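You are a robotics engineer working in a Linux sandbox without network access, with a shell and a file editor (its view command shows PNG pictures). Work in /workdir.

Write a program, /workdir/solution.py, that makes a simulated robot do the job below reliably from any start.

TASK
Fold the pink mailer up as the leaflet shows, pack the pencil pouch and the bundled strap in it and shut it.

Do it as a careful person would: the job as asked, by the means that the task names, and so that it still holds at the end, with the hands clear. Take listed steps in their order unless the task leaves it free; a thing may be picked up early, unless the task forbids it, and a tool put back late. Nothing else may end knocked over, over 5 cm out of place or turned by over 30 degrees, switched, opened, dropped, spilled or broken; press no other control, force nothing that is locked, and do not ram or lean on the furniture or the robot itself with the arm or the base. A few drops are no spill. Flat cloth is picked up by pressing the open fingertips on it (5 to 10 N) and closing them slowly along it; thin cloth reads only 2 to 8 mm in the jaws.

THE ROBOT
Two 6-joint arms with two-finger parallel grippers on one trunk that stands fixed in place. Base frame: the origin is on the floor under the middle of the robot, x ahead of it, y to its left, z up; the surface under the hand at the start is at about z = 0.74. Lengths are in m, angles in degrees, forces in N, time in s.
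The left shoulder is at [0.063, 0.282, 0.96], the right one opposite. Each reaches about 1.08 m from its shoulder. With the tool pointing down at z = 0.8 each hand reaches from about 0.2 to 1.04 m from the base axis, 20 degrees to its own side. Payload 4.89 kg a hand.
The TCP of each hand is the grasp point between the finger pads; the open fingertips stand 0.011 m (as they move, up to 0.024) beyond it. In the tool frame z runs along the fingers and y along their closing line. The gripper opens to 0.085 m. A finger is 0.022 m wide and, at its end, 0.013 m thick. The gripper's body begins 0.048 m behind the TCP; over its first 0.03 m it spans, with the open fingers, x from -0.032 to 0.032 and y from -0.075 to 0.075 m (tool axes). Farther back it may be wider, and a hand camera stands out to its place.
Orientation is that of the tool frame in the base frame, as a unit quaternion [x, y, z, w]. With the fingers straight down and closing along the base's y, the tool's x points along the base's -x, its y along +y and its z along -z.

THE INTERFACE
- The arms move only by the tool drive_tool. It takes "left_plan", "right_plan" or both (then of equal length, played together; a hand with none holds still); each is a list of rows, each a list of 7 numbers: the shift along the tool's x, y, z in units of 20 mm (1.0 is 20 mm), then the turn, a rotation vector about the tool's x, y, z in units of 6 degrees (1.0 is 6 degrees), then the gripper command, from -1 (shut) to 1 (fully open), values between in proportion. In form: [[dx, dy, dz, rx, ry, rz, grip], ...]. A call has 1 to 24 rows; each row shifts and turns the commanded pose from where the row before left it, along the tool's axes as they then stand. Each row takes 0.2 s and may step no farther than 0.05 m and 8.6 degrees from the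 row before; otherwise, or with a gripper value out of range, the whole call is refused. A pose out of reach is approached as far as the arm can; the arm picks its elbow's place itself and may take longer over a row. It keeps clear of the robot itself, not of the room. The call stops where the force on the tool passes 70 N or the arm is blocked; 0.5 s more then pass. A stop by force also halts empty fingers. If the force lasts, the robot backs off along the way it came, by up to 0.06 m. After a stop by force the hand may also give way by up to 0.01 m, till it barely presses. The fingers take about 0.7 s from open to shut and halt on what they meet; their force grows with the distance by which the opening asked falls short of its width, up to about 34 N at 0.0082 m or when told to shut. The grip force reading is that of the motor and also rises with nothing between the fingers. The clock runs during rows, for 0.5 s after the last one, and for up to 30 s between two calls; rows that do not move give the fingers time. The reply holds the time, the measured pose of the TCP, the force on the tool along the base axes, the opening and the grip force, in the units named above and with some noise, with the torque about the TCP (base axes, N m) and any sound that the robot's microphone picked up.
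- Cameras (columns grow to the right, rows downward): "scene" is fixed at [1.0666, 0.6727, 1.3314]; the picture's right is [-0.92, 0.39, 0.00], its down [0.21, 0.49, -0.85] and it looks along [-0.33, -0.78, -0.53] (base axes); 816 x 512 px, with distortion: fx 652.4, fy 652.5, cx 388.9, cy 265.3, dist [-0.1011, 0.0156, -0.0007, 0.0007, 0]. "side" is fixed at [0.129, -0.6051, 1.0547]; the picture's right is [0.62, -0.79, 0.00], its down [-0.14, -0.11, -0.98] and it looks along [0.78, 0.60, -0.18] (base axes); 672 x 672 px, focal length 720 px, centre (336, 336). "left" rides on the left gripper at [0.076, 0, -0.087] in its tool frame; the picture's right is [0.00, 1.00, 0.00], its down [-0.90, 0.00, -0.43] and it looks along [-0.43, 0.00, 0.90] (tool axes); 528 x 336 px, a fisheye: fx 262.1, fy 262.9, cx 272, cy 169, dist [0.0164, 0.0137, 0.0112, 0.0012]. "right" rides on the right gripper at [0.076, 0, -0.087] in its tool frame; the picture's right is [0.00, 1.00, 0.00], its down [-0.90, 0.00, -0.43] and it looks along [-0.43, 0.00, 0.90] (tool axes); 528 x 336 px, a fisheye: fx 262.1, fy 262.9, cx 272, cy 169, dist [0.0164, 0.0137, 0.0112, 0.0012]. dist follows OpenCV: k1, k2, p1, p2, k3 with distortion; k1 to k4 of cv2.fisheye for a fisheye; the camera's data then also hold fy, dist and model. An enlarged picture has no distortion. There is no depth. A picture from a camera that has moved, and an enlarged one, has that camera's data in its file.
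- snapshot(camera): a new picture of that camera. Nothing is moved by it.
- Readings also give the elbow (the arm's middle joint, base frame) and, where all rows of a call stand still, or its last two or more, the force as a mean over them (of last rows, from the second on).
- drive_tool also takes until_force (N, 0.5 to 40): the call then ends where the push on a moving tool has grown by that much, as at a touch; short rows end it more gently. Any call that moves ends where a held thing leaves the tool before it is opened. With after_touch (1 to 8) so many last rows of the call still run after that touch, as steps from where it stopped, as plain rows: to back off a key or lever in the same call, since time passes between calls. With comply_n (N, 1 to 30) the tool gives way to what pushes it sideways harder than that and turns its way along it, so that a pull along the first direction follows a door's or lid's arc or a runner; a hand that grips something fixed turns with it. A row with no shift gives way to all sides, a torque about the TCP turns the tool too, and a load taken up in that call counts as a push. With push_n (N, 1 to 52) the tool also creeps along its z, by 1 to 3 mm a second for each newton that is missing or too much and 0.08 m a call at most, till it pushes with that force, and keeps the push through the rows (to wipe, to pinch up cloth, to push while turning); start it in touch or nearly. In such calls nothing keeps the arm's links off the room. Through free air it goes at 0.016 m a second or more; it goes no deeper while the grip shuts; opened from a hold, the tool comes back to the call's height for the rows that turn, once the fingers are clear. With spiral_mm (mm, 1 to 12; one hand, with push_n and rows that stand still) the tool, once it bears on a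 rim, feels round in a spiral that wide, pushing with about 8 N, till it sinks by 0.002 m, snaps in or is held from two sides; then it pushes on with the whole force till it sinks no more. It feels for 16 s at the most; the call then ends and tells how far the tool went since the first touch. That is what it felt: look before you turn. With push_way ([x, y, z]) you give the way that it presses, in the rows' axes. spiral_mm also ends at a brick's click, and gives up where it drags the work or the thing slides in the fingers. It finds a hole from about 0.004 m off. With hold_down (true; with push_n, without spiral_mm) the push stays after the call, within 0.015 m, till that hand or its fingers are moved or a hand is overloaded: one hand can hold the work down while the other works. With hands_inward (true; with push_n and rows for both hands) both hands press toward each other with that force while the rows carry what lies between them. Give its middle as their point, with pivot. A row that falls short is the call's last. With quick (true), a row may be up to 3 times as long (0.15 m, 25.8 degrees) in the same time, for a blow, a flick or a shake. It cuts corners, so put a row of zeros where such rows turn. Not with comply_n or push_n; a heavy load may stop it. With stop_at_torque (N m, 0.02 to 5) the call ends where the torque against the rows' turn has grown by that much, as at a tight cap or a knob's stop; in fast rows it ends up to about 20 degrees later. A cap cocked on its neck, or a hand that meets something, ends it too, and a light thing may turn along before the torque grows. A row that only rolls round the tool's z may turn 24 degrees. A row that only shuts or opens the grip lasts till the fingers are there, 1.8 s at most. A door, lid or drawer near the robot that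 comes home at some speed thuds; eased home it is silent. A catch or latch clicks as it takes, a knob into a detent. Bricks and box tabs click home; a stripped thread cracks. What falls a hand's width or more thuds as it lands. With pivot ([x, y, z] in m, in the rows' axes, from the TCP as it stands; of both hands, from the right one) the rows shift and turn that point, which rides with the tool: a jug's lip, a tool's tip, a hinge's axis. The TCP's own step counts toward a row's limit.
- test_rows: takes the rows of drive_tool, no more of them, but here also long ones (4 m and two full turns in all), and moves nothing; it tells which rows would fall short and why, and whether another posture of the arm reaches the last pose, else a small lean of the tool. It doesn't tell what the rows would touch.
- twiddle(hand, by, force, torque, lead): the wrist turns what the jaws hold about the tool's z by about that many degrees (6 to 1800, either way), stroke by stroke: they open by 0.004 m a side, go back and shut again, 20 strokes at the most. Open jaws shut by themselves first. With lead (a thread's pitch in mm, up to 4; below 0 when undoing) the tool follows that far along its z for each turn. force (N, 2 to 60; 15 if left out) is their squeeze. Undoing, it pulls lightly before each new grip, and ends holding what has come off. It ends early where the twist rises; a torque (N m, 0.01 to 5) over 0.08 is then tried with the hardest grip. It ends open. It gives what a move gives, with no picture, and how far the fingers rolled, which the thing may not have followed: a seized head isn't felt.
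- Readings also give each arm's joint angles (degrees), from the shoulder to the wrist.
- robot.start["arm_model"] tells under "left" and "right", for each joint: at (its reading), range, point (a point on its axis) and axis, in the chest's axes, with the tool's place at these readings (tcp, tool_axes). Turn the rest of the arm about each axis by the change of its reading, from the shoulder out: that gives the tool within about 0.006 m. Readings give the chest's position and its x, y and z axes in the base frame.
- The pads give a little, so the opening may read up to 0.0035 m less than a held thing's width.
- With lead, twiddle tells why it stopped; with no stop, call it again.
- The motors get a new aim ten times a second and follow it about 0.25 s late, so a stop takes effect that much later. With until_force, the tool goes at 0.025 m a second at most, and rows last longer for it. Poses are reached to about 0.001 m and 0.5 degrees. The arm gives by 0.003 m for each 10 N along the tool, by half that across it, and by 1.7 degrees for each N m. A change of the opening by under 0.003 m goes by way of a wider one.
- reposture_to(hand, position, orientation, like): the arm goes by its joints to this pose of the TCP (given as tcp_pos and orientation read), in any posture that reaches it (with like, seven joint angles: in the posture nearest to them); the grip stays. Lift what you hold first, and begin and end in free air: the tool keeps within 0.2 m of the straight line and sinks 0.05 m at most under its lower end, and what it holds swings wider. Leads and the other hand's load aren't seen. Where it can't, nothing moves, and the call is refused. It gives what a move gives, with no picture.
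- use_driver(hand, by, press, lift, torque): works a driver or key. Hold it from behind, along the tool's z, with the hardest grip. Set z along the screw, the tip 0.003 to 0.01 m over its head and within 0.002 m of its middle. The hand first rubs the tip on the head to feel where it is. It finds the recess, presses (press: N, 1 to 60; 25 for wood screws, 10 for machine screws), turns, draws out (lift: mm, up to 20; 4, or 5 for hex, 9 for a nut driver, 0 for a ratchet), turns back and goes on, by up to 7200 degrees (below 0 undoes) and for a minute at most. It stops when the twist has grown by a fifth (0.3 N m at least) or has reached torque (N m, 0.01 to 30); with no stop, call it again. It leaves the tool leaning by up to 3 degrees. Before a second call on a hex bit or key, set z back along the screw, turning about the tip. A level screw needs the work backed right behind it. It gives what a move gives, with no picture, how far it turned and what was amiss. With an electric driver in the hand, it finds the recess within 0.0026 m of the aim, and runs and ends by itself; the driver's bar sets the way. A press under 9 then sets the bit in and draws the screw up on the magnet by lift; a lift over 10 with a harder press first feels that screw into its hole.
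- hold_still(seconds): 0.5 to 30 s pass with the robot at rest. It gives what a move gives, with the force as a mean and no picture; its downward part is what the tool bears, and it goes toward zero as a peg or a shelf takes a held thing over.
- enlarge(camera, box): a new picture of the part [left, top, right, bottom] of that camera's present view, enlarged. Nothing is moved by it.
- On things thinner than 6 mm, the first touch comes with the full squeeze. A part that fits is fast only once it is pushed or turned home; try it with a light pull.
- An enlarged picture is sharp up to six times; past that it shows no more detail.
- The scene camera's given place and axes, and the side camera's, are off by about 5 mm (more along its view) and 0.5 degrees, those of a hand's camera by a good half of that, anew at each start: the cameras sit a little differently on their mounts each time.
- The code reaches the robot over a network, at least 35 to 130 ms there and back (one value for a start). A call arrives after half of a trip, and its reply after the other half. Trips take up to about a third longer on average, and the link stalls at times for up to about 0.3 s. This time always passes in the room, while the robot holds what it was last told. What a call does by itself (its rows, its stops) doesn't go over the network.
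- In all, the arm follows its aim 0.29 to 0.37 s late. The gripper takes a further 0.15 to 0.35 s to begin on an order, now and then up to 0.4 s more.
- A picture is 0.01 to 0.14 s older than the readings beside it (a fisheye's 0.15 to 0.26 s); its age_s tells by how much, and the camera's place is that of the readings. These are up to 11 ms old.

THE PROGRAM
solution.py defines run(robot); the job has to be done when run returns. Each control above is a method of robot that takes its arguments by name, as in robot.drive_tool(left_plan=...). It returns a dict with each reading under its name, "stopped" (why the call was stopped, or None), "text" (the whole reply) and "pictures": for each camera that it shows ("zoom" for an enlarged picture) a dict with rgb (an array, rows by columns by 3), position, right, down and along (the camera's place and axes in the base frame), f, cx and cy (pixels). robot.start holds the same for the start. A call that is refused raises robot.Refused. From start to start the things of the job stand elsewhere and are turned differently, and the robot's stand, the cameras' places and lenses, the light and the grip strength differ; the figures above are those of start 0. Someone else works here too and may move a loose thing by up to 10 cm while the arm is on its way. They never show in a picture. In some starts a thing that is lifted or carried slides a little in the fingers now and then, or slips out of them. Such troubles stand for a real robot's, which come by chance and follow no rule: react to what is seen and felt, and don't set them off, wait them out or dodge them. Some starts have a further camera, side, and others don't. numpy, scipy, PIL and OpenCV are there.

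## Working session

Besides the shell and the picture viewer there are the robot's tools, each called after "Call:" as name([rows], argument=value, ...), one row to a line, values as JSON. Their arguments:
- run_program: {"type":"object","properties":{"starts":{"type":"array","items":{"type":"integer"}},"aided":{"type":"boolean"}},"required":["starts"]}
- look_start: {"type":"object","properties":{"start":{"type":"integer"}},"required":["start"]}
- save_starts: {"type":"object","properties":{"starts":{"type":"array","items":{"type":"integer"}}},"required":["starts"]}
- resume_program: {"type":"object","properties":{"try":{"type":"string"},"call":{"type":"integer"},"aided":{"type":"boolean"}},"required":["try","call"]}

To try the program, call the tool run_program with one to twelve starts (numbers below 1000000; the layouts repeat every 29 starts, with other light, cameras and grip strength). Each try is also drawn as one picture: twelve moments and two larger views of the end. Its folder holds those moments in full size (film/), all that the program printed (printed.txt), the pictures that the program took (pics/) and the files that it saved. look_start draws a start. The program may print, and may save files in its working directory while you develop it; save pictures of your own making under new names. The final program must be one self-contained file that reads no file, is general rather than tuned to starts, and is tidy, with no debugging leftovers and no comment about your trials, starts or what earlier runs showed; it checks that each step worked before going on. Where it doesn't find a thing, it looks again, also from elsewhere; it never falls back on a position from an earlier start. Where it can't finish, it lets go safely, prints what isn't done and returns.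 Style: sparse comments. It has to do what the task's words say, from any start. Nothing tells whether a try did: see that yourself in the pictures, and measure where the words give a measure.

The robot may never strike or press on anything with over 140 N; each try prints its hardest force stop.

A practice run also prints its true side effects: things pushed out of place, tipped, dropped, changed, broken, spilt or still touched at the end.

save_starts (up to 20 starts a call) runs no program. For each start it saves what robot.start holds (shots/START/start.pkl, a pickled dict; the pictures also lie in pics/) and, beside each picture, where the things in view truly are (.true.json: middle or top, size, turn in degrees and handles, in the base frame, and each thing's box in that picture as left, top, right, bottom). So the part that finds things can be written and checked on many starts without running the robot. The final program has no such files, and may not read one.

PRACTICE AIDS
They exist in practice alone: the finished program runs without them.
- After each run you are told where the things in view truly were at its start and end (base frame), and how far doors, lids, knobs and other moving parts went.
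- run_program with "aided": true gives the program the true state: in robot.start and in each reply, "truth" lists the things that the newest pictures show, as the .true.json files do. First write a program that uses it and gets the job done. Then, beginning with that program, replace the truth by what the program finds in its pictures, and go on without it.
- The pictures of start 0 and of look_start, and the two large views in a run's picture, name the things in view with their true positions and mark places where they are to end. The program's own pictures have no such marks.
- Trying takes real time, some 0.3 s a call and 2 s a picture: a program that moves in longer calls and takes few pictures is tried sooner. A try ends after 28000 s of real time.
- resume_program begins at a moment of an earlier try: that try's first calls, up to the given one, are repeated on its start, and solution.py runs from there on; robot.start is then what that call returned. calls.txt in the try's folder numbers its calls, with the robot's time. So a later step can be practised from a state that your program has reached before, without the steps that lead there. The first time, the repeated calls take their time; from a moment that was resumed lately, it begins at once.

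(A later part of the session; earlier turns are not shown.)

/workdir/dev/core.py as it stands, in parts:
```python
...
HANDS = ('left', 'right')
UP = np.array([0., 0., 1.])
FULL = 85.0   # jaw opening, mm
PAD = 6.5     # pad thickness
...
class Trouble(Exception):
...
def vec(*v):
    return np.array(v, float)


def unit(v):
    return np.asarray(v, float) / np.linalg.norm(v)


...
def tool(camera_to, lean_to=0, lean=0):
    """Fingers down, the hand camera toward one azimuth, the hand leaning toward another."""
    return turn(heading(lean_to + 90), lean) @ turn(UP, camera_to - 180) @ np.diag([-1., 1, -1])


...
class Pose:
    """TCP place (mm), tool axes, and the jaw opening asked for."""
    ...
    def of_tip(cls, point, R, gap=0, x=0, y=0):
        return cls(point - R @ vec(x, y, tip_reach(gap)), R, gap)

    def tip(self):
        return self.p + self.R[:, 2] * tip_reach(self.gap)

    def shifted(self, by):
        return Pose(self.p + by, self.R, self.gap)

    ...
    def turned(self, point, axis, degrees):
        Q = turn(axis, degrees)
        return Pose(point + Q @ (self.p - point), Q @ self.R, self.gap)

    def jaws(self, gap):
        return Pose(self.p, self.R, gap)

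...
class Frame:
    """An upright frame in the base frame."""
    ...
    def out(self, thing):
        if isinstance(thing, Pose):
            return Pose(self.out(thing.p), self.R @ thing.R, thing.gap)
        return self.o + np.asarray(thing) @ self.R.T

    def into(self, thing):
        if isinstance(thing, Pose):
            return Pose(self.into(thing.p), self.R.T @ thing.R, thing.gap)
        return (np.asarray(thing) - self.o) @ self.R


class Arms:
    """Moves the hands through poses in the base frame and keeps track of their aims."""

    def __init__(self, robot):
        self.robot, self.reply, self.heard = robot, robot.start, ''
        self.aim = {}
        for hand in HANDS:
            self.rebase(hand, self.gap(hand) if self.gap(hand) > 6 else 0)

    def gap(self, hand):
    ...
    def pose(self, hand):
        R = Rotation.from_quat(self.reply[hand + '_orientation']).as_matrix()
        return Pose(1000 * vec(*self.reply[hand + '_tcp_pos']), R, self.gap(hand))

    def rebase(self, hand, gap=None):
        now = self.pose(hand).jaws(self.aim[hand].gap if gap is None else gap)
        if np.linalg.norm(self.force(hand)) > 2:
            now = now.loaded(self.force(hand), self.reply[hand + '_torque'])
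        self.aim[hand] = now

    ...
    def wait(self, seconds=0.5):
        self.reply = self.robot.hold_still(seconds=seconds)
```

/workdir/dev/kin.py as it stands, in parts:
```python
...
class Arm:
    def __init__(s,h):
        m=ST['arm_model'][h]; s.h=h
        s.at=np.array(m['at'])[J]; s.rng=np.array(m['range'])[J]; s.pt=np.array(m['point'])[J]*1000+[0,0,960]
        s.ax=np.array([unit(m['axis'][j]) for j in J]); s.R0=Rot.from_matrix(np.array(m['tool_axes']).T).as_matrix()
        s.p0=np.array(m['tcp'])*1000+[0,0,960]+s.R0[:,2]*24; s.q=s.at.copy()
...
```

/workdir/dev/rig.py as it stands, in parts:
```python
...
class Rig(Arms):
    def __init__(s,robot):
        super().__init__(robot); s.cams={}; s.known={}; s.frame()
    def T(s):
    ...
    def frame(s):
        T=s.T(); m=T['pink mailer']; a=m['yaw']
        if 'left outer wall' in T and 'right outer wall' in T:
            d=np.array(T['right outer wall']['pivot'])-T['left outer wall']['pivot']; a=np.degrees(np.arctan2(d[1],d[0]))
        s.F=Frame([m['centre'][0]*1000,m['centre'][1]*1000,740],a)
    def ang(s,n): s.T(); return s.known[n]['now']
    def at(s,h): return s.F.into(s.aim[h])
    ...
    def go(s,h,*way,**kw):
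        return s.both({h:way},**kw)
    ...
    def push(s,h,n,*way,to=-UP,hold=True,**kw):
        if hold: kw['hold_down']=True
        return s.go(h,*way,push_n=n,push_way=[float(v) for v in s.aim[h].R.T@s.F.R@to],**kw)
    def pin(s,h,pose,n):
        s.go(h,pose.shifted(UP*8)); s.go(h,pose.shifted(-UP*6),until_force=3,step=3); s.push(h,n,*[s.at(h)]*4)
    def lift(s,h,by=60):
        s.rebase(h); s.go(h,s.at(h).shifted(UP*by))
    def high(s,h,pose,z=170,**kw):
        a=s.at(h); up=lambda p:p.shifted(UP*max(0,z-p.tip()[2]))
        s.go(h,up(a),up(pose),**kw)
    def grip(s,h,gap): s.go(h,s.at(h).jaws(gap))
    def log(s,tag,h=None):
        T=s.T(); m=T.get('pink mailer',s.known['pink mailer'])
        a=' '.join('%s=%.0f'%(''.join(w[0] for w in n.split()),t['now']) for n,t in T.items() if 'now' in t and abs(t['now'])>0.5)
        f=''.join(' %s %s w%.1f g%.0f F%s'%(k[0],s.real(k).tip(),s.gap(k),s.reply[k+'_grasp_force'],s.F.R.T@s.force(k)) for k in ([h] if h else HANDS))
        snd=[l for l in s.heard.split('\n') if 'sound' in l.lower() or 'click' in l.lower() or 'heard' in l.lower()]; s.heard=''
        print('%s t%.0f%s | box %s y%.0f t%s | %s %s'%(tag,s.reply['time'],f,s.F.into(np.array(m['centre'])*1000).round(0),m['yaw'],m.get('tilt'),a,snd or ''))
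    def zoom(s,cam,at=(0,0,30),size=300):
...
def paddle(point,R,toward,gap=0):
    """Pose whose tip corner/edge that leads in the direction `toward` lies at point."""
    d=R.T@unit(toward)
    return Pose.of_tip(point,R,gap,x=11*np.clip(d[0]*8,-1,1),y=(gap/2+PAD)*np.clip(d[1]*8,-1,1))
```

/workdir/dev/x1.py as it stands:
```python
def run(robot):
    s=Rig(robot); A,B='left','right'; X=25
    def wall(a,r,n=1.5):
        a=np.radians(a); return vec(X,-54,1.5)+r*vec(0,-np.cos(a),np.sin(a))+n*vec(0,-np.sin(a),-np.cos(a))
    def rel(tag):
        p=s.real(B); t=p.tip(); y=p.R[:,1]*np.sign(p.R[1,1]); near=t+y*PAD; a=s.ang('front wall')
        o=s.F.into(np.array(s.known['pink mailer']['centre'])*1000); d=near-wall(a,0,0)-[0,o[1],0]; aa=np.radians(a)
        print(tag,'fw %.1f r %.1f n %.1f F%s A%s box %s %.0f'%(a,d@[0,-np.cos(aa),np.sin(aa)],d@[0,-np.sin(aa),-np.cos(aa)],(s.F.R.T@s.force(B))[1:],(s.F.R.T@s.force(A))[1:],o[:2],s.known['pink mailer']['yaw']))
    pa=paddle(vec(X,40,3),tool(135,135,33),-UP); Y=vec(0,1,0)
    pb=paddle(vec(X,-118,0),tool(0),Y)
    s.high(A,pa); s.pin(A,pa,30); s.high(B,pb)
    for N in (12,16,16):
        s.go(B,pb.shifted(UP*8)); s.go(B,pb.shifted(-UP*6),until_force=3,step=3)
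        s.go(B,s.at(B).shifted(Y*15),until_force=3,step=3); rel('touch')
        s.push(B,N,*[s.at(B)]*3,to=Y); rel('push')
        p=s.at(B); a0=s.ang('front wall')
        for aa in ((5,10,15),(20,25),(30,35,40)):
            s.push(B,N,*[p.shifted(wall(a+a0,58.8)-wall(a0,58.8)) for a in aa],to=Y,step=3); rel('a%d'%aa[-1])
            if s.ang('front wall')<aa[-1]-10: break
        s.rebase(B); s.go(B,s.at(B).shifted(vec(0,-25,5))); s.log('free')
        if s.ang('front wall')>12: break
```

Call:
run_program(starts=[3], aided=true)

```text
start 3: the program ran to its end; ended at 39 s after 23 calls; force stops 0; side effects: order box is still touched; picture: runs/019_start3/film.png
truly, at the start (base frame, m): pink mailer middle [0.749, 0.101, 0.741], turned -94.0 degrees; pencil pouch middle [0.968, 0.3, 0.749], turned -123.0 degrees; pink mailer inside top [0.753, 0.101, 0.743], turned -94.0 degrees; bundled strap middle [0.779, -0.179, 0.748], turned -32.0 degrees; pink mailer left front ear middle [0.674, 0.217, 0.741], turned to -0.0 degrees (shut 90.0, open 0.0); pivot pin middle [0.715, -0.27, 0.763], turned -90.0 degrees; pink mailer right inner wall middle [0.737, -0.084, 0.741], turned to 0.0 degrees (shut 90.0, open 0.0); pink mailer right front ear middle [0.66, -0.005, 0.741], turned to -0.0 degrees (shut 90.0, open 0.0); pink mailer right wall top middle [0.739, -0.052, 0.741], turned to 0.0 degrees (shut 90.0, open 0.0); pink mailer left inner wall middle [0.76, 0.286, 0.741], turned to 0.0 degrees (shut 90.0, open 0.0); ball grip middle [0.715, -0.355, 0.758], turned -90.0 degrees; pink mailer left wall top middle [0.758, 0.254, 0.741], turned to 0.0 degrees (shut 90.0, open 0.0); return spring middle [0.785, -0.27, 0.755], turned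 -90.0 degrees; pink mailer left outer wall middle [0.756, 0.221, 0.741], turned to -0.0 degrees (shut 90.0, open 0.0); pink mailer right outer wall middle [0.741, -0.019, 0.741], turned to -0.0 degrees (shut 90.0, open 0.0); pink mailer front wall middle [0.666, 0.106, 0.741], turned to 0.0 degrees (shut 90.0, open 0.0)
truly, at the end (base frame, m): pink mailer middle [0.75, 0.101, 0.741], turned -93.0 degrees; pencil pouch middle [0.968, 0.3, 0.749], turned -123.0 degrees; pink mailer inside top [0.754, 0.101, 0.743], turned -93.0 degrees; bundled strap middle [0.779, -0.179, 0.748], turned -32.0 degrees; pink mailer back wall middle [0.834, 0.096, 0.741], turned to 0.0 degrees (shut 90.0, open 0.0); pink mailer front wall middle [0.667, 0.106, 0.742], turned to -0.0 degrees (shut 90.0, open 0.0); pink mailer right front ear middle [0.661, -0.005, 0.742], turned to 0.0 degrees (shut 90.0, open 0.0); pink mailer right back ear middle [0.825, -0.015, 0.742], turned to 0.0 degrees (shut 90.0, open 0.0); pink mailer right outer wall middle [0.743, -0.019, 0.742], turned to 0.0 degrees (shut 90.0, open 0.0); pink mailer lid middle [0.915, 0.091, 0.742], turned to -0.0 degrees (shut 90.0, open 0.0); pink mailer right wall top middle [0.741, -0.052, 0.742], turned to -0.0 degrees (shut 90.0, open 0.0); pink mailer left back ear middle [0.839, 0.207, 0.742], turned to 0.0 degrees (shut 90.0, open 0.0); pink mailer left front ear middle [0.675, 0.217, 0.742], turned to -0.0 degrees (shut 90.0, open 0.0); pink mailer right lid wing middle [0.91, -0.01, 0.742], turned to 0.0 degrees (shut 90.0, open 0.0); pink mailer left outer wall middle [0.758, 0.221, 0.742], turned to 0.0 degrees (shut 90.0, open 0.0); pink mailer right inner wall middle [0.739, -0.084, 0.742], turned to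 -0.0 degrees (shut 90.0, open 0.0)
truly, parts that move: pink mailer left front ear turns from 90 (shut) to 0 (open) degrees: -0 at the start, -0 to -0 on the way, -0 at the end; pink mailer right inner wall turns from 90 (shut) to 0 (open) degrees: 0 at the start, 0 to 0 on the way, -0 at the end; pink mailer right front ear turns from 90 (shut) to 0 (open) degrees: -0 at the start, -0 to -0 on the way, 0 at the end; pink mailer right wall top turns from 90 (shut) to 0 (open) degrees: 0 at the start, 0 to 0 on the way, -0 at the end; pink mailer left inner wall turns from 90 (shut) to 0 (open) degrees: 0 at the start, 0 to 0 on the way, 0 at the end; pink mailer left wall top turns from 90 (shut) to 0 (open) degrees: 0 at the start, 0 to 0 on the way, 0 at the end; pink mailer left outer wall turns from 90 (shut) to 0 (open) degrees: -0 at the start, -0 to -0 on the way, 0 at the end; pink mailer right outer wall turns from 90 (shut) to 0 (open) degrees: -0 at the start, -0 to -0 on the way, 0 at the end
touch fw -0.0 r 62.1 n -0.7 F[0.6 0.8] A[-8.3 29.9] box [-0.1  1. ] -94
push fw -0.0 r 56.6 n -1.4 F[-2.4  4.3] A[-7.8 29.9] box [-0.1  1. ] -94
a15 fw -0.0 r 37.4 n -14.3 F[-0.9 -0.4] A[-7.7 30. ] box [-0.1  1. ] -94
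free t22 l [31.4 33.1  8.7] w0.0 g14 F[-0.4 -8.2 30.2] r [  24.9 -119.6   20.6] w0.1 g19 F[-0.2  0.1  0.1] | box [-0.  1.  1.] y-94 t0 |  
touch fw -0.0 r 60.6 n -1.3 F[0.7 0.9] A[-6.7 29.3] box [-0.1  1. ] -94
push fw -0.0 r 50.3 n -1.6 F[-1.6  3.5] A[-7.1 29.4] box [-0.1  1. ] -94
a15 fw -0.0 r 20.7 n -15.6 F[0.5 0.7] A[-5.5 29.1] box [-0.1  1. ] -94
free t30 l [31.4 33.3  8.7] w0.0 g14 F[-0.7 -5.6 29.3] r [  25.  -104.1   22.1] w0.1 g20 F[ 1.2 -0.3  0.1] | box [-0.  1.  1.] y-94 t0 |  
touch fw -0.0 r 61.6 n -0.4 F[1.6 3.7] A[-6.2 28.6] box [-0.1  1. ] -93
push fw -0.0 r 54.1 n -1.4 F[-3.8  6.2] A[-5.9 29.1] box [-0.1  1. ] -93
a15 fw -0.0 r 28.7 n -14.0 F[-0.2  0.5] A[-6.2 29.9] box [-0.1  1. ] -93
free t39 l [31.5 33.6  8.7] w0.0 g14 F[-1.2 -6.5 29.5] r [  25.1 -110.5   20.7] w0.1 g20 F[-0.1 -0.2  0.5] | box [-0.  1.  1.] y-93 t0 |
```

```bash
cd /workdir
python3 - <<'E'
s=open('dev/x1.py').read()
s=s.replace("""        s.go(B,pb.shifted(UP*8)); s.go(B,pb.shifted(-UP*6),until_force=3,step=3)
        s.go(B,s.at(B).shifted(Y*15),until_force=3,step=3); rel('touch')
        s.push(B,N,*[s.at(B)]*3,to=Y); rel('push')
""","""        s.go(B,pb.shifted(UP*8)); s.go(B,pb.shifted(-UP*.7),step=3); rel('down')
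        s.push(B,N,*[s.at(B)]*5,to=Y); rel('push')
""")
open('dev/x1.py','w').write(s)
E
cat dev/core.py dev/rig.py dev/x1.py > solution.py
```

```text
(no output)
```

Call:
run_program(starts=[3], aided=true)

```text
start 3: the program ran to its end; ended at 35 s after 20 calls; force stops 0; side effects: order box is still touched; picture: runs/020_start3/film.png
truly, at the start (base frame, m): pink mailer middle [0.749, 0.101, 0.741], turned -94.0 degrees; pencil pouch middle [0.968, 0.3, 0.749], turned -123.0 degrees; pink mailer inside top [0.753, 0.101, 0.743], turned -94.0 degrees; bundled strap middle [0.779, -0.179, 0.748], turned -32.0 degrees; pink mailer left front ear middle [0.674, 0.217, 0.741], turned to -0.0 degrees (shut 90.0, open 0.0); pivot pin middle [0.715, -0.27, 0.763], turned -90.0 degrees; pink mailer right inner wall middle [0.737, -0.084, 0.741], turned to 0.0 degrees (shut 90.0, open 0.0); pink mailer right front ear middle [0.66, -0.005, 0.741], turned to -0.0 degrees (shut 90.0, open 0.0); pink mailer right wall top middle [0.739, -0.052, 0.741], turned to 0.0 degrees (shut 90.0, open 0.0); pink mailer left inner wall middle [0.76, 0.286, 0.741], turned to 0.0 degrees (shut 90.0, open 0.0); ball grip middle [0.715, -0.355, 0.758], turned -90.0 degrees; pink mailer left wall top middle [0.758, 0.254, 0.741], turned to 0.0 degrees (shut 90.0, open 0.0); return spring middle [0.785, -0.27, 0.755], turned -90.0 degrees; pink mailer left outer wall middle [0.756, 0.221, 0.741], turned to -0.0 degrees (shut 90.0, open 0.0); pink mailer right outer wall middle [0.741, -0.019, 0.741], turned to -0.0 degrees (shut 90.0, open 0.0); pink mailer front wall middle [0.666, 0.106, 0.741], turned to 0.0 degrees (shut 90.0, open 0.0)
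truly, at the end (base frame, m): pink mailer middle [0.75, 0.101, 0.741], turned -94.0 degrees; pencil pouch middle [0.968, 0.3, 0.749], turned -123.0 degrees; pink mailer inside top [0.754, 0.101, 0.743], turned -94.0 degrees; bundled strap middle [0.779, -0.179, 0.748], turned -32.0 degrees; pink mailer back wall middle [0.833, 0.096, 0.741], turned to 0.0 degrees (shut 90.0, open 0.0); pink mailer front wall middle [0.667, 0.106, 0.742], turned to -0.0 degrees (shut 90.0, open 0.0); pink mailer right front ear middle [0.661, -0.005, 0.742], turned to 0.0 degrees (shut 90.0, open 0.0); pink mailer right back ear middle [0.825, -0.015, 0.742], turned to 0.0 degrees (shut 90.0, open 0.0); pink mailer right outer wall middle [0.743, -0.019, 0.742], turned to 0.0 degrees (shut 90.0, open 0.0); pink mailer lid middle [0.915, 0.091, 0.742], turned to -0.0 degrees (shut 90.0, open 0.0); pink mailer right wall top middle [0.74, -0.052, 0.742], turned to -0.0 degrees (shut 90.0, open 0.0); pink mailer left back ear middle [0.839, 0.207, 0.742], turned to 0.0 degrees (shut 90.0, open 0.0); pink mailer left front ear middle [0.675, 0.217, 0.742], turned to -0.0 degrees (shut 90.0, open 0.0); pink mailer right lid wing middle [0.909, -0.01, 0.742], turned to 0.0 degrees (shut 90.0, open 0.0); pink mailer left outer wall middle [0.757, 0.221, 0.742], turned to 0.0 degrees (shut 90.0, open 0.0); pink mailer right inner wall middle [0.738, -0.084, 0.742], turned to -0.0 degrees (shut 90.0, open 0.0)
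truly, parts that move: pink mailer left front ear turns from 90 (shut) to 0 (open) degrees: -0 at the start, -0 to -0 on the way, -0 at the end; pink mailer right inner wall turns from 90 (shut) to 0 (open) degrees: 0 at the start, 0 to 0 on the way, -0 at the end; pink mailer right front ear turns from 90 (shut) to 0 (open) degrees: -0 at the start, -0 to -0 on the way, 0 at the end; pink mailer right wall top turns from 90 (shut) to 0 (open) degrees: 0 at the start, 0 to 0 on the way, -0 at the end; pink mailer left inner wall turns from 90 (shut) to 0 (open) degrees: 0 at the start, 0 to 0 on the way, 0 at the end; pink mailer left wall top turns from 90 (shut) to 0 (open) degrees: 0 at the start, 0 to 0 on the way, 0 at the end; pink mailer left outer wall turns from 90 (shut) to 0 (open) degrees: -0 at the start, -0 to -0 on the way, 0 at the end; pink mailer right outer wall turns from 90 (shut) to 0 (open) degrees: -0 at the start, -0 to -0 on the way, 0 at the end
down fw 0.0 r 64.4 n 1.2 F[-1.2  3.5] A[-9.4 30.2] box [0. 0.] -94
push fw -0.0 r 57.6 n -0.7 F[-4.3  7.4] A[-8.2 30. ] box [0. 0.] -94
a15 fw -0.0 r 39.4 n -12.9 F[ 0.5 -1.1] A[-7.7 30.5] box [0. 0.] -94
free t21 l [31.3 32.8  8.7] w0.0 g14 F[-1.4 -8.1 29.9] r [  24.3 -122.6   19.8] w0.0 g20 F[-0.2 -0.9 -0.3] | box [0. 0. 1.] y-94 t0 |  
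down fw -0.0 r 62.4 n 0.2 F[-0.6  5.2] A[-8.3 30.2] box [-0.1  1. ] -94
push fw -0.0 r 52.5 n -1.4 F[-4.9  7.6] A[-7.3 29.5] box [-0.1  1. ] -94
a15 fw -0.0 r 26.7 n -13.2 F[-1.   0.6] A[-8.  30.7] box [-0.1  1. ] -94
free t28 l [31.3 33.   8.7] w0.0 g14 F[-1.3 -7.4 29.2] r [  23.3 -108.6   18.2] w0.0 g19 F[0.1 0.4 0.6] | box [-0.  1.  1.] y-94 t0 |  
down fw -0.0 r 63.4 n 1.2 F[-1.1  5.1] A[-6.2 30. ] box [-0.1  1. ] -94
push fw -0.0 r 55.1 n -0.9 F[-5.5  7.6] A[-6.2 29.3] box [-0.1  1. ] -94
a15 fw -0.0 r 30.4 n -12.3 F[0.8 0.4] A[-6.3 29.8] box [-0.1  1. ] -94
free t35 l [31.4 33.3  8.7] w0.0 g14 F[ 0.2 -6.1 29.5] r [  24.6 -112.7   19.3] w0.0 g20 F[ 0.2 -0.1 -1.1] | box [-0.  1.  1.] y-94 t0 |
```

```bash
cd /workdir
python3 - <<'E'
s=open('dev/x1.py').read()
s=s.replace("near=t+y*PAD","near=t-y*p.gap/2")
s=s.replace("pb=paddle(vec(X,-118,0),tool(0),Y)","pb=Pose.of_tip(vec(X,-118,.45),tool(0,-90,4),FULL,y=42.5)")
open('dev/x1.py','w').write(s)
E
cat dev/core.py dev/rig.py dev/x1.py > solution.py; python3 -c "
from solution import *
print(tool(0,-90,4))"
```

```text
[[ 1.   0.   0. ]
 [ 0.  -1.   0.1]
 [ 0.  -0.1 -1. ]]
```

Call:
run_program(starts=[3], aided=true)

```text
start 3: the program ran to its end; ended at 36 s after 19 calls; force stops 0; side effects: order box is still touched; picture: runs/021_start3/film.png
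truly, at the start (base frame, m): pink mailer middle [0.749, 0.101, 0.741], turned -94.0 degrees; pencil pouch middle [0.968, 0.3, 0.749], turned -123.0 degrees; pink mailer inside top [0.753, 0.101, 0.743], turned -94.0 degrees; bundled strap middle [0.779, -0.179, 0.748], turned -32.0 degrees; pink mailer left front ear middle [0.674, 0.217, 0.741], turned to -0.0 degrees (shut 90.0, open 0.0); pivot pin middle [0.715, -0.27, 0.763], turned -90.0 degrees; pink mailer right inner wall middle [0.737, -0.084, 0.741], turned to 0.0 degrees (shut 90.0, open 0.0); pink mailer right front ear middle [0.66, -0.005, 0.741], turned to -0.0 degrees (shut 90.0, open 0.0); pink mailer right wall top middle [0.739, -0.052, 0.741], turned to 0.0 degrees (shut 90.0, open 0.0); pink mailer left inner wall middle [0.76, 0.286, 0.741], turned to 0.0 degrees (shut 90.0, open 0.0); ball grip middle [0.715, -0.355, 0.758], turned -90.0 degrees; pink mailer left wall top middle [0.758, 0.254, 0.741], turned to 0.0 degrees (shut 90.0, open 0.0); return spring middle [0.785, -0.27, 0.755], turned -90.0 degrees; pink mailer left outer wall middle [0.756, 0.221, 0.741], turned to -0.0 degrees (shut 90.0, open 0.0); pink mailer right outer wall middle [0.741, -0.019, 0.741], turned to -0.0 degrees (shut 90.0, open 0.0); pink mailer front wall middle [0.666, 0.106, 0.741], turned to 0.0 degrees (shut 90.0, open 0.0)
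truly, at the end (base frame, m): pink mailer middle [0.755, 0.101, 0.741], turned -94.0 degrees; pencil pouch middle [0.968, 0.3, 0.749], turned -123.0 degrees; pink mailer inside top [0.759, 0.101, 0.743], turned -94.0 degrees; bundled strap middle [0.779, -0.179, 0.748], turned -32.0 degrees; pink mailer front wall middle [0.674, 0.107, 0.753], turned to 22.8 degrees (shut 90.0, open 0.0); pink mailer back wall middle [0.838, 0.096, 0.742], turned to 0.1 degrees (shut 90.0, open 0.0); pink mailer right front ear middle [0.668, -0.004, 0.752], turned to 0.0 degrees (shut 90.0, open 0.0); pink mailer right back ear middle [0.829, -0.015, 0.742], turned to 0.1 degrees (shut 90.0, open 0.0); pink mailer right outer wall middle [0.747, -0.019, 0.742], turned to 0.9 degrees (shut 90.0, open 0.0); pink mailer lid middle [0.92, 0.091, 0.742], turned to -0.2 degrees (shut 90.0, open 0.0); pink mailer right wall top middle [0.745, -0.052, 0.743], turned to -0.0 degrees (shut 90.0, open 0.0); pink mailer left back ear middle [0.844, 0.207, 0.742], turned to 0.1 degrees (shut 90.0, open 0.0); pink mailer left front ear middle [0.682, 0.218, 0.752], turned to -0.0 degrees (shut 90.0, open 0.0); pink mailer left outer wall middle [0.763, 0.222, 0.742], turned to 0.0 degrees (shut 90.0, open 0.0); pink mailer right lid wing middle [0.914, -0.01, 0.742], turned to -0.0 degrees (shut 90.0, open 0.0); pink mailer right inner wall middle [0.742, -0.084, 0.743], turned to -0.0 degrees (shut 90.0, open 0.0)
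truly, parts that move: pink mailer left front ear turns from 90 (shut) to 0 (open) degrees: -0 at the start, -0 to -0 on the way, -0 at the end; pink mailer right inner wall turns from 90 (shut) to 0 (open) degrees: 0 at the start, 0 to 0 on the way, -0 at the end; pink mailer right front ear turns from 90 (shut) to 0 (open) degrees: -0 at the start, -0 to -0 on the way, 0 at the end; pink mailer right wall top turns from 90 (shut) to 0 (open) degrees: 0 at the start, 0 to 0 on the way, -0 at the end; pink mailer left inner wall turns from 90 (shut) to 0 (open) degrees: 0 at the start, 0 to 0 on the way, 0 at the end; pink mailer left wall top turns from 90 (shut) to 0 (open) degrees: 0 at the start, 0 to 0 on the way, 0 at the end; pink mailer left outer wall turns from 90 (shut) to 0 (open) degrees: -0 at the start, -0 to -0 on the way, 0 at the end; pink mailer right outer wall turns from 90 (shut) to 0 (open) degrees: -0 at the start, -0 to 1 on the way, 0.9 at the end
down fw -0.0 r 63.7 n 1.2 F[0.2 0. ] A[-8.1 30.8] box [0. 0.] -94
push fw -0.0 r 57.8 n 1.4 F[-6.5  1.1] A[-4.7 29.5] box [-0.1  2. ] -94
a15 fw 13.4 r 57.6 n 0.6 F[-10.   -0.6] A[-1.1 29.2] box [-0.2  3. ] -94
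a25 fw 24.2 r 57.3 n 0.6 F[-9.5 -0.3] A[-0.1 28.2] box [-0.2  3. ] -94
a40 fw 11.3 r 47.5 n -28.6 F[-0.1 -0.1] A[ 0.  28.1] box [-0.2  3. ] -94
free t24 l [31.4 35.3  8.6] w0.0 g14 F[-0.  -1.1 28.8] r [ 25.4 -72.6  46.2] w85.0 g0 F[-0.5  0.6  0.7] | box [-0.  3.  1.] y-94 t0 | fw=11 
down fw 11.3 r 64.4 n 13.9 F[-0.7  4.8] A[-0.8 28.8] box [-0.2  3. ] -94
push fw 11.3 r 55.7 n 12.6 F[-6.7  3. ] A[ 1.3 28.5] box [-0.4  6. ] -94
a15 fw 25.4 r 53.2 n 11.4 F[-13.2   2.9] A[ 3.5 28.6] box [-0.4  6. ] -94
a25 fw 35.6 r 51.5 n 10.3 F[-10.8   1.8] A[ 4.3 29.3] box [-0.4  6. ] -94
a40 fw 52.7 r 49.1 n 7.5 F[-7.6  4.5] A[ 3.9 29.6] box [-0.4  6. ] -94
free t36 l [30.7 36.9  8.5] w0.0 g14 F[-0.4  4.  30.1] r [ 25.2 -61.9  40.7] w85.0 g0 F[-1.1  0.9 -0.8] | box [-0.  6.  1.] y-94 t0 | fw=23 row=1
```

```bash
cd /workdir
cat > dev/st.py <<'E'

X_,Y_=vec(1,0,0),vec(0,1,0)
def fwall(X,a,r,n=1.5):
    a=np.radians(a); return vec(X,-54,1.5)+r*vec(0,-np.cos(a),np.sin(a))+n*vec(0,-np.sin(a),-np.cos(a))
def bwall(X,a,r,n=1.5):
    return fwall(X,a,r,n)*[1,-1,1]
def reframe(s):
    s.frame()
def front(s,A='left',B='right',X=35):
    pa=paddle(vec(-10,40,3),tool(135,135,33),-UP)
    R=tool(0,-90,4); near=lambda p,w=FULL:Pose.of_tip(p,R,w,y=w/2)
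    pb=near(vec(X,-119,.45))
    s.high(A,pa); s.pin(A,pa,30); s.high(B,pb)
    for N,aa in ((12,(5,10,15,20,25)),(10,(5,10,15,20,25,30,35,40))):
        s.frame()
        s.go(B,pb.shifted(UP*8)); s.go(B,pb.shifted(-UP*.5),step=3)
        s.push(B,N,*[s.at(B)]*5,to=Y_)
        p=s.at(B); a0=s.ang('front wall')
        s.push(B,N,*[p.shifted(fwall(X,a+a0,58.8)-fwall(X,a0,58.8)) for a in aa],to=Y_,step=3); s.log('lift',B)
        s.rebase(B)
        if N==12: s.go(B,s.at(B).shifted(vec(0,-14,-8)))
    s.frame()
    def sweep(a):
        if a<=90: return near(fwall(X,a,58.8)-UP*14,np.interp(a,(55,90),(60,30)))
        return near(fwall(X,a,45),30)
    s.go(B,*[sweep(a) for a in (60,70,80,90,100,110,120,130,137,143)],step=8); s.log('over',B)
    s.go(B,*[sweep(a) for a in (130,115,100,90)]); s.lift(A,30); s.go(A,s.at(A).shifted(vec(-120,0,130))); s.frame()
    g=Pose.of_tip(vec(X,-54,32),tool(0),0)
    s.go(B,g.jaws(30)); s.go(B,g); s.log('pinch',B)
def carry(s,h,to,lift=25):
    g=s.at(h); tilt=lambda p:p.turned(vec(0,-54,1.5),X_,38).shifted(UP*lift)
    s.go(h,tilt(g),step=10,swing=4); s.log('tilted',h)
    s.F=to; s.go(h,tilt(g),step=15,swing=3); s.go(h,tilt(g).shifted(-UP*(lift-1)),step=8); s.log('carried',h); s.zoom('side',(0,80,50),450)
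    print({k:s.F.into(np.array(s.known[k]['centre'])*1000) for k in s.known if k in('lid','back wall','tuck flap')})
def back(s,A='right',B='left'):
    g=s.at(A).turned(vec(0,-54,1.5),X_,-38)
    R=tool(0,180,50)
    push=lambda a,r=187:Pose.of_tip(bwall(-55,a,r,0)+(vec(0,0,-19)*np.cos(np.radians(min(a,90)))+bwall(0,a,0,10)-bwall(0,a,0,0)),R,0)
    p=push(17); s.high(B,p.shifted(-X_*70)); s.go(B,p.shifted(-X_*70),p); s.log('under',B)
    s.go(A,g,swing=4); s.grip(A,30); s.go(A,s.at(A).shifted(UP*60)); s.log('rests')
    pa=paddle(vec(45,-15,3),tool(270,0,15),-UP)
    s.high(A,pa,z=100); s.go(A,pa.shifted(UP*25)); s.go(A,pa.shifted(UP*2),step=5); s.push(A,25,*[s.at(A)]*5); s.log('pinned'); s.frame()
    s.go(B,*[push(a) for a in range(25,56,10)],step=15); s.log('55',B); s.zoom('side',(0,80,80),450)
    s.go(B,*[push(a) for a in range(65,96,10)],step=15); s.log('95',B)
    s.go(B,*[push(a) for a in range(85,34,-10)]); s.log('free',B)
    s.lift(A,90); s.frame(); pa=paddle(vec(140,-5,3),tool(0,0,27),-UP)
    s.high(A,pa,z=100); s.pin(A,pa,25)
    s.go(B,*[push(a) for a in range(45,136,10)],step=20); s.log('135',B)
    s.go(B,push(143),step=8); s.log('143',B); s.zoom('side',(0,0,60),400)
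    s.go(B,*[push(a) for a in range(135,54,-10)]); s.go(B,s.at(B).shifted(vec(-120,0,60))); s.lift(A,100); s.log('free')
E
cat > dev/x2.py <<'E'

def run(robot):
    s=Rig(robot); front(s); carry(s,'right',Frame([670,60,740],-90)); back(s)
E
cat dev/core.py dev/rig.py dev/st.py dev/x2.py > solution.py; python3 -c "import solution"
```

```text
(no output)
```

Call:
run_program(starts=[3], aided=true)

```text
start 3: the program ran to its end; ended at 48 s after 25 calls; force stops 0; side effects: order box front is still touched; picture: runs/022_start3/film.png
truly, at the start (base frame, m): pink mailer middle [0.749, 0.101, 0.741], turned -94.0 degrees; pencil pouch middle [0.968, 0.3, 0.749], turned -123.0 degrees; pink mailer inside top [0.753, 0.101, 0.743], turned -94.0 degrees; bundled strap middle [0.779, -0.179, 0.748], turned -32.0 degrees; pink mailer left front ear middle [0.674, 0.217, 0.741], turned to -0.0 degrees (shut 90.0, open 0.0); pivot pin middle [0.715, -0.27, 0.763], turned -90.0 degrees; pink mailer right inner wall middle [0.737, -0.084, 0.741], turned to 0.0 degrees (shut 90.0, open 0.0); pink mailer right front ear middle [0.66, -0.005, 0.741], turned to -0.0 degrees (shut 90.0, open 0.0); pink mailer right wall top middle [0.739, -0.052, 0.741], turned to 0.0 degrees (shut 90.0, open 0.0); pink mailer left inner wall middle [0.76, 0.286, 0.741], turned to 0.0 degrees (shut 90.0, open 0.0); ball grip middle [0.715, -0.355, 0.758], turned -90.0 degrees; pink mailer left wall top middle [0.758, 0.254, 0.741], turned to 0.0 degrees (shut 90.0, open 0.0); return spring middle [0.785, -0.27, 0.755], turned -90.0 degrees; pink mailer left outer wall middle [0.756, 0.221, 0.741], turned to -0.0 degrees (shut 90.0, open 0.0); pink mailer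 right outer wall middle [0.741, -0.019, 0.741], turned to -0.0 degrees (shut 90.0, open 0.0); pink mailer front wall middle [0.666, 0.106, 0.741], turned to 0.0 degrees (shut 90.0, open 0.0)
truly, at the end (base frame, m): pink mailer middle [0.673, 0.059, 0.742], turned -90.0 degrees; pencil pouch middle [0.968, 0.3, 0.749], turned -123.0 degrees; pink mailer inside top [0.677, 0.059, 0.743], turned -90.0 degrees; bundled strap middle [0.779, -0.179, 0.748], turned -32.0 degrees; pink mailer front wall middle [0.601, 0.059, 0.765], turned to 52.0 degrees (shut 90.0, open 0.0); pink mailer right front ear middle [0.601, -0.052, 0.763], turned to -1.0 degrees (shut 90.0, open 0.0); pink mailer right outer wall middle [0.673, -0.062, 0.742], turned to 0.7 degrees (shut 90.0, open 0.0); pink mailer left front ear middle [0.602, 0.17, 0.763], turned to -1.0 degrees (shut 90.0, open 0.0); pink mailer right wall top middle [0.673, -0.094, 0.742], turned to 0.2 degrees (shut 90.0, open 0.0); pink mailer right inner wall middle [0.673, -0.127, 0.743], turned to 0.1 degrees (shut 90.0, open 0.0); pink mailer back wall middle [0.757, 0.059, 0.742], turned to -0.0 degrees (shut 90.0, open 0.0); pink mailer left outer wall middle [0.673, 0.179, 0.742], turned to 0.1 degrees (shut 90.0, open 0.0); pink mailer left lid wing middle [0.839, 0.16, 0.742], turned to 0.2 degrees (shut 90.0, open 0.0); pink mailer right back ear middle [0.755, -0.052, 0.742], turned to 0.1 degrees (shut 90.0, open 0.0); pink mailer left back ear middle [0.756, 0.17, 0.742], turned to 0.2 degrees (shut 90.0, open 0.0); pink mailer left wall top middle [0.674, 0.212, 0.742], turned to 0.0 degrees (shut 90.0, open 0.0)
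truly, parts that move: pink mailer left front ear turns from 90 (shut) to 0 (open) degrees: -0 at the start, -3.4 to -0 on the way, -1 at the end; pink mailer right inner wall turns from 90 (shut) to 0 (open) degrees: 0 at the start, 0 to 0.1 on the way, 0.1 at the end; pink mailer right front ear turns from 90 (shut) to 0 (open) degrees: -0 at the start, -3.4 to -0 on the way, -1 at the end; pink mailer right wall top turns from 90 (shut) to 0 (open) degrees: 0 at the start, 0 to 0.2 on the way, 0.2 at the end; pink mailer left inner wall turns from 90 (shut) to 0 (open) degrees: 0 at the start, 0 to 0 on the way, -0 at the end; pink mailer left wall top turns from 90 (shut) to 0 (open) degrees: 0 at the start, 0 to 0 on the way, 0 at the end; pink mailer left outer wall turns from 90 (shut) to 0 (open) degrees: -0 at the start, -0 to 0.6 on the way, 0.1 at the end; pink mailer right outer wall turns from 90 (shut) to 0 (open) degrees: -0 at the start, -0 to 0.7 on the way, 0.7 at the end
lift t21 r [ 35.  -60.2  27.1] w85.0 g0 F[ 2.4 -8.2 -0.5] | box [-0.  4.  2.] y-93 t0 | fw=24 low=1 
lift t30 r [ 34.9 -53.3  40.3] w85.0 g0 F[ 1.  -4.3 -1.1] | box [0. 0. 2.] y-93 t0 | fw=45 low=1 
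over t32 r [34.9 -5.  34. ] w31.8 g3 F[ 1.1 -6.3  3. ] | box [0. 0. 1.] y-93 t0 | fw=137 rfe=-3 lfe=-3 
  ! off left 8.9 
  ! off left 7.3 
pinch t40 r [ 35.  -52.3  35. ] w3.0 g19 F[0.2 0.4 1.4] | box [1. 2. 1.] y-92 t0 | fw=90 rfe=-1 lfe=-1 
tilted t43 r [ 35.1 -70.6  51.5] w3.0 g19 F[ 0.  -0.2 -0.1] | box [ 1.  4. 21.] y-92 t5 | fw=48 rfe=-1 lfe=-1 
carried t46 r [ 35.1 -71.4  27.8] w3.0 g20 F[0.8 0.1 1.4] | box [1. 3. 2.] y-90 t0 | fw=52 rfe=-1 row=1 lfe=-1 
{'back wall': array([ 1., 87.,  2.]), 'lid': array([-32., 248.,   2.])}
  ! off left 80.9 ow: [0.2924, -0.2389, 1.2671]
left joints allow a turn about the tool's z of: [0.0, -350.0]
chest position: [0.0, 0.0001, 0.9599]
chest axes: [[1.0, 0.0, 0.0001], [0.0, 1.0, 0.0], [-0.0001, 0.0, 1.0]]
abort t48 l [-153.3  152.1  160.6] w0.0 g19 F[-0.6  0.1  0.6] r [ 35.1 -71.6  27.8] w3.0 g20 F[0.2 0.3 0.9] | box [1. 3. 2.] y-90 t0 | fw=52 rfe=-1 row=1 lfe=-1
```

```bash
cd /workdir
python3 - <<'E'
s=open('dev/core.py').read()
s=s.replace('''class Arms:
''','''class Linkage:
    """Kinematics of one arm, from the model that the robot gives."""
    JOINTS = [0, 1, 3, 4, 5, 6]

    def __init__(self, start, hand):
        model = start['arm_model'][hand]
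        chest, axes = 1000 * vec(*start['chest position']), np.array(start['chest axes'])
        self.home = np.array(model['at'])[self.JOINTS]
        self.low, self.high = np.array(model['range'])[self.JOINTS].T
        self.points = chest + 1000 * np.array(model['point'])[self.JOINTS] @ axes
        self.axes = np.array([unit(a) for a in np.array(model['axis'])[self.JOINTS] @ axes])
        self.tcp = chest + 1000 * np.array(model['tcp']) @ axes
        self.tool = Rotation.from_matrix((np.array(model['tool_axes']) @ axes).T).as_matrix()

    def forward(self, q):
        """TCP, tool axes, and each joint's point and axis."""
        spins = Rotation.from_rotvec(self.axes * np.radians(q - self.home)[:, None]).as_matrix()
        R, shift, points, axes = np.eye(3), np.zeros(3), [], []
        for point, axis, spin in zip(self.points, self.axes, spins):
            points.append(R @ point + shift)
            axes.append(R @ axis)
            R = R @ spin
            shift = points[-1] - R @ point
        return R @ self.tcp + shift, R @ self.tool, np.array(points), np.array(axes)

    def follow(self, q, pose):
        """The joint angles after going straight to the pose, limits aside; None if out of reach."""
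        for _ in range(60):
            p, R, points, axes = self.forward(q)
            miss = np.r_[pose.p - p, 200 * Rotation.from_matrix(pose.R @ R.T).as_rotvec()]
            size = np.linalg.norm(miss)
            if size < 0.5:
                return q
            J = np.vstack([np.cross(axes, p - points).T, 200 * axes.T])
            change = np.degrees(J.T @ np.linalg.solve(J @ J.T + 25 * np.eye(6), miss * min(1, 70 / size)))
            q = q + change * min(1, 20 / np.abs(change).max())
        return None

    def posture(self, pose):
        """Joint angles for the pose with the elbow up and the wrist as at the start."""
        down = self.tool[:, 2]
        swing = Rotation.align_vectors([pose.R[:, 2]], [down])[0].as_matrix()
        q = self.follow(self.home, Pose(pose.p, swing @ self.tool, 0))
        q = q if q is None else self.follow(q, pose)
        if q is not None:
            q[5] = (q[5] + 180) % 360 - 180
        return q

    def allows(self, q, margin=3):
        return q is not None and bool(np.all(q > self.low + margin) and np.all(q < self.high - margin))


class Arms:
''')
s=s.replace("""        self.aim = {}
""","""        self.aim = {}
        self.linkage = {hand: Linkage(robot.start, hand) for hand in HANDS}
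""")
s=s.replace('''    def rebase(''','''    def joints(self, hand):
        return np.array(self.reply[hand + '_joint angles'])[Linkage.JOINTS]

    def across(self, hand, start, goal):
        """Poses from start to goal: the fingertips go straight, the wrist turns within its limits."""
        arm = self.linkage[hand]
        a, b = arm.posture(start), arm.posture(goal)
        if a is None or not arm.allows(b):
            raise Trouble('the %s hand cannot reach its place' % hand)
        n = int(np.abs(b - a)[3:].max() / 30) + 1
        return [Pose.of_tip(start.tip() + t * (goal.tip() - start.tip()), arm.forward(a + t * (b - a))[1], goal.gap)
                for t in np.arange(1, n) / n] + [goal]

    def rebase(''')
open('dev/core.py','w').write(s)
s=open('dev/rig.py').read()
s=s.replace("        s.go(h,up(a),up(pose),**kw)","        s.go(h,up(a),*[s.F.into(p) for p in s.across(h,s.F.out(up(a)),s.F.out(up(pose)))],**kw)")
s=s.replace("""        super().__init__(robot); s.cams""","""        if 'arm_model' not in robot.start: robot.start['arm_model']=MODEL
        super().__init__(robot); s.cams""")
import pickle,numpy as np
m=pickle.load(open('shots/3/start.pkl','rb'))['arm_model']
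s+="MODEL=%r\n"%{h:{k:np.array(v).tolist() for k,v in d.items()} for h,d in m.items()}
open('dev/rig.py','w').write(s)
s=open('dev/st.py').read()
i,j=s.index('def carry'),s.index("    pa=paddle(vec(45,-15,3)")
s=s[:i]+'''def carry(s,h,to):
    g=s.at(h); tilt=lambda p:p.turned(vec(0,270,0),X_,-14)
    s.go(h,tilt(g),step=10,swing=4); s.wait(1); s.log('tilted',h)
    s.F=to; s.go(h,tilt(g),step=15,swing=3); s.go(h,g,step=10); s.wait(1); s.log('carried',h)
def back(s,A='right',B='left'):
    g=s.at(A)
    s.go(A,g.turned(vec(215,50,0),vec(-145,215,0),16),step=10,swing=4); s.log('rolled',A)
    R=tool(0,180,50)
    push=lambda a,r=187:Pose.of_tip(bwall(-55,a,r,0)+(vec(0,0,-19)*np.cos(np.radians(min(a,90)))+bwall(0,a,0,10)-bwall(0,a,0,0)),R,0)
    p=Pose.of_tip(vec(-55,235,12),R,0); s.high(B,p.shifted(-X_*70)); s.go(B,p.shifted(-X_*70),p); s.log('under',B); s.zoom('side',(0,80,50),450)
    s.go(A,g,swing=4,step=10); s.grip(A,30); s.go(A,s.at(A).shifted(UP*60)); s.log('rests')
'''+s[j:]
s=s.replace("for a in range(25,56,10)","for a in range(15,56,10)")
open('dev/st.py','w').write(s)
E
cat dev/core.py dev/rig.py dev/st.py dev/x2.py > solution.py; python3 -c "
from solution import *
import pickle,time
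st=pickle.load(open('shots/3/start.pkl','rb')); L=Linkage(st,'left'); F=Frame([670,60,740],-90)
t=time.time()
for R in (tool(0,180,50),tool(180,180,40),tool(135,135,33),tool(270)): print(L.posture(F.out(Pose.of_tip(vec(-55,235,12),R,0))))
print(time.time()-t)"
```

```text
[ -2.2  68.7  49.8 115.9  40.   86.6]
[  0.   67.1  48.6 115.7  50.  -90. ]
None
[ 11.3  71.7  29.4 101.1  90.   11.3]
0.09476661682128906
```

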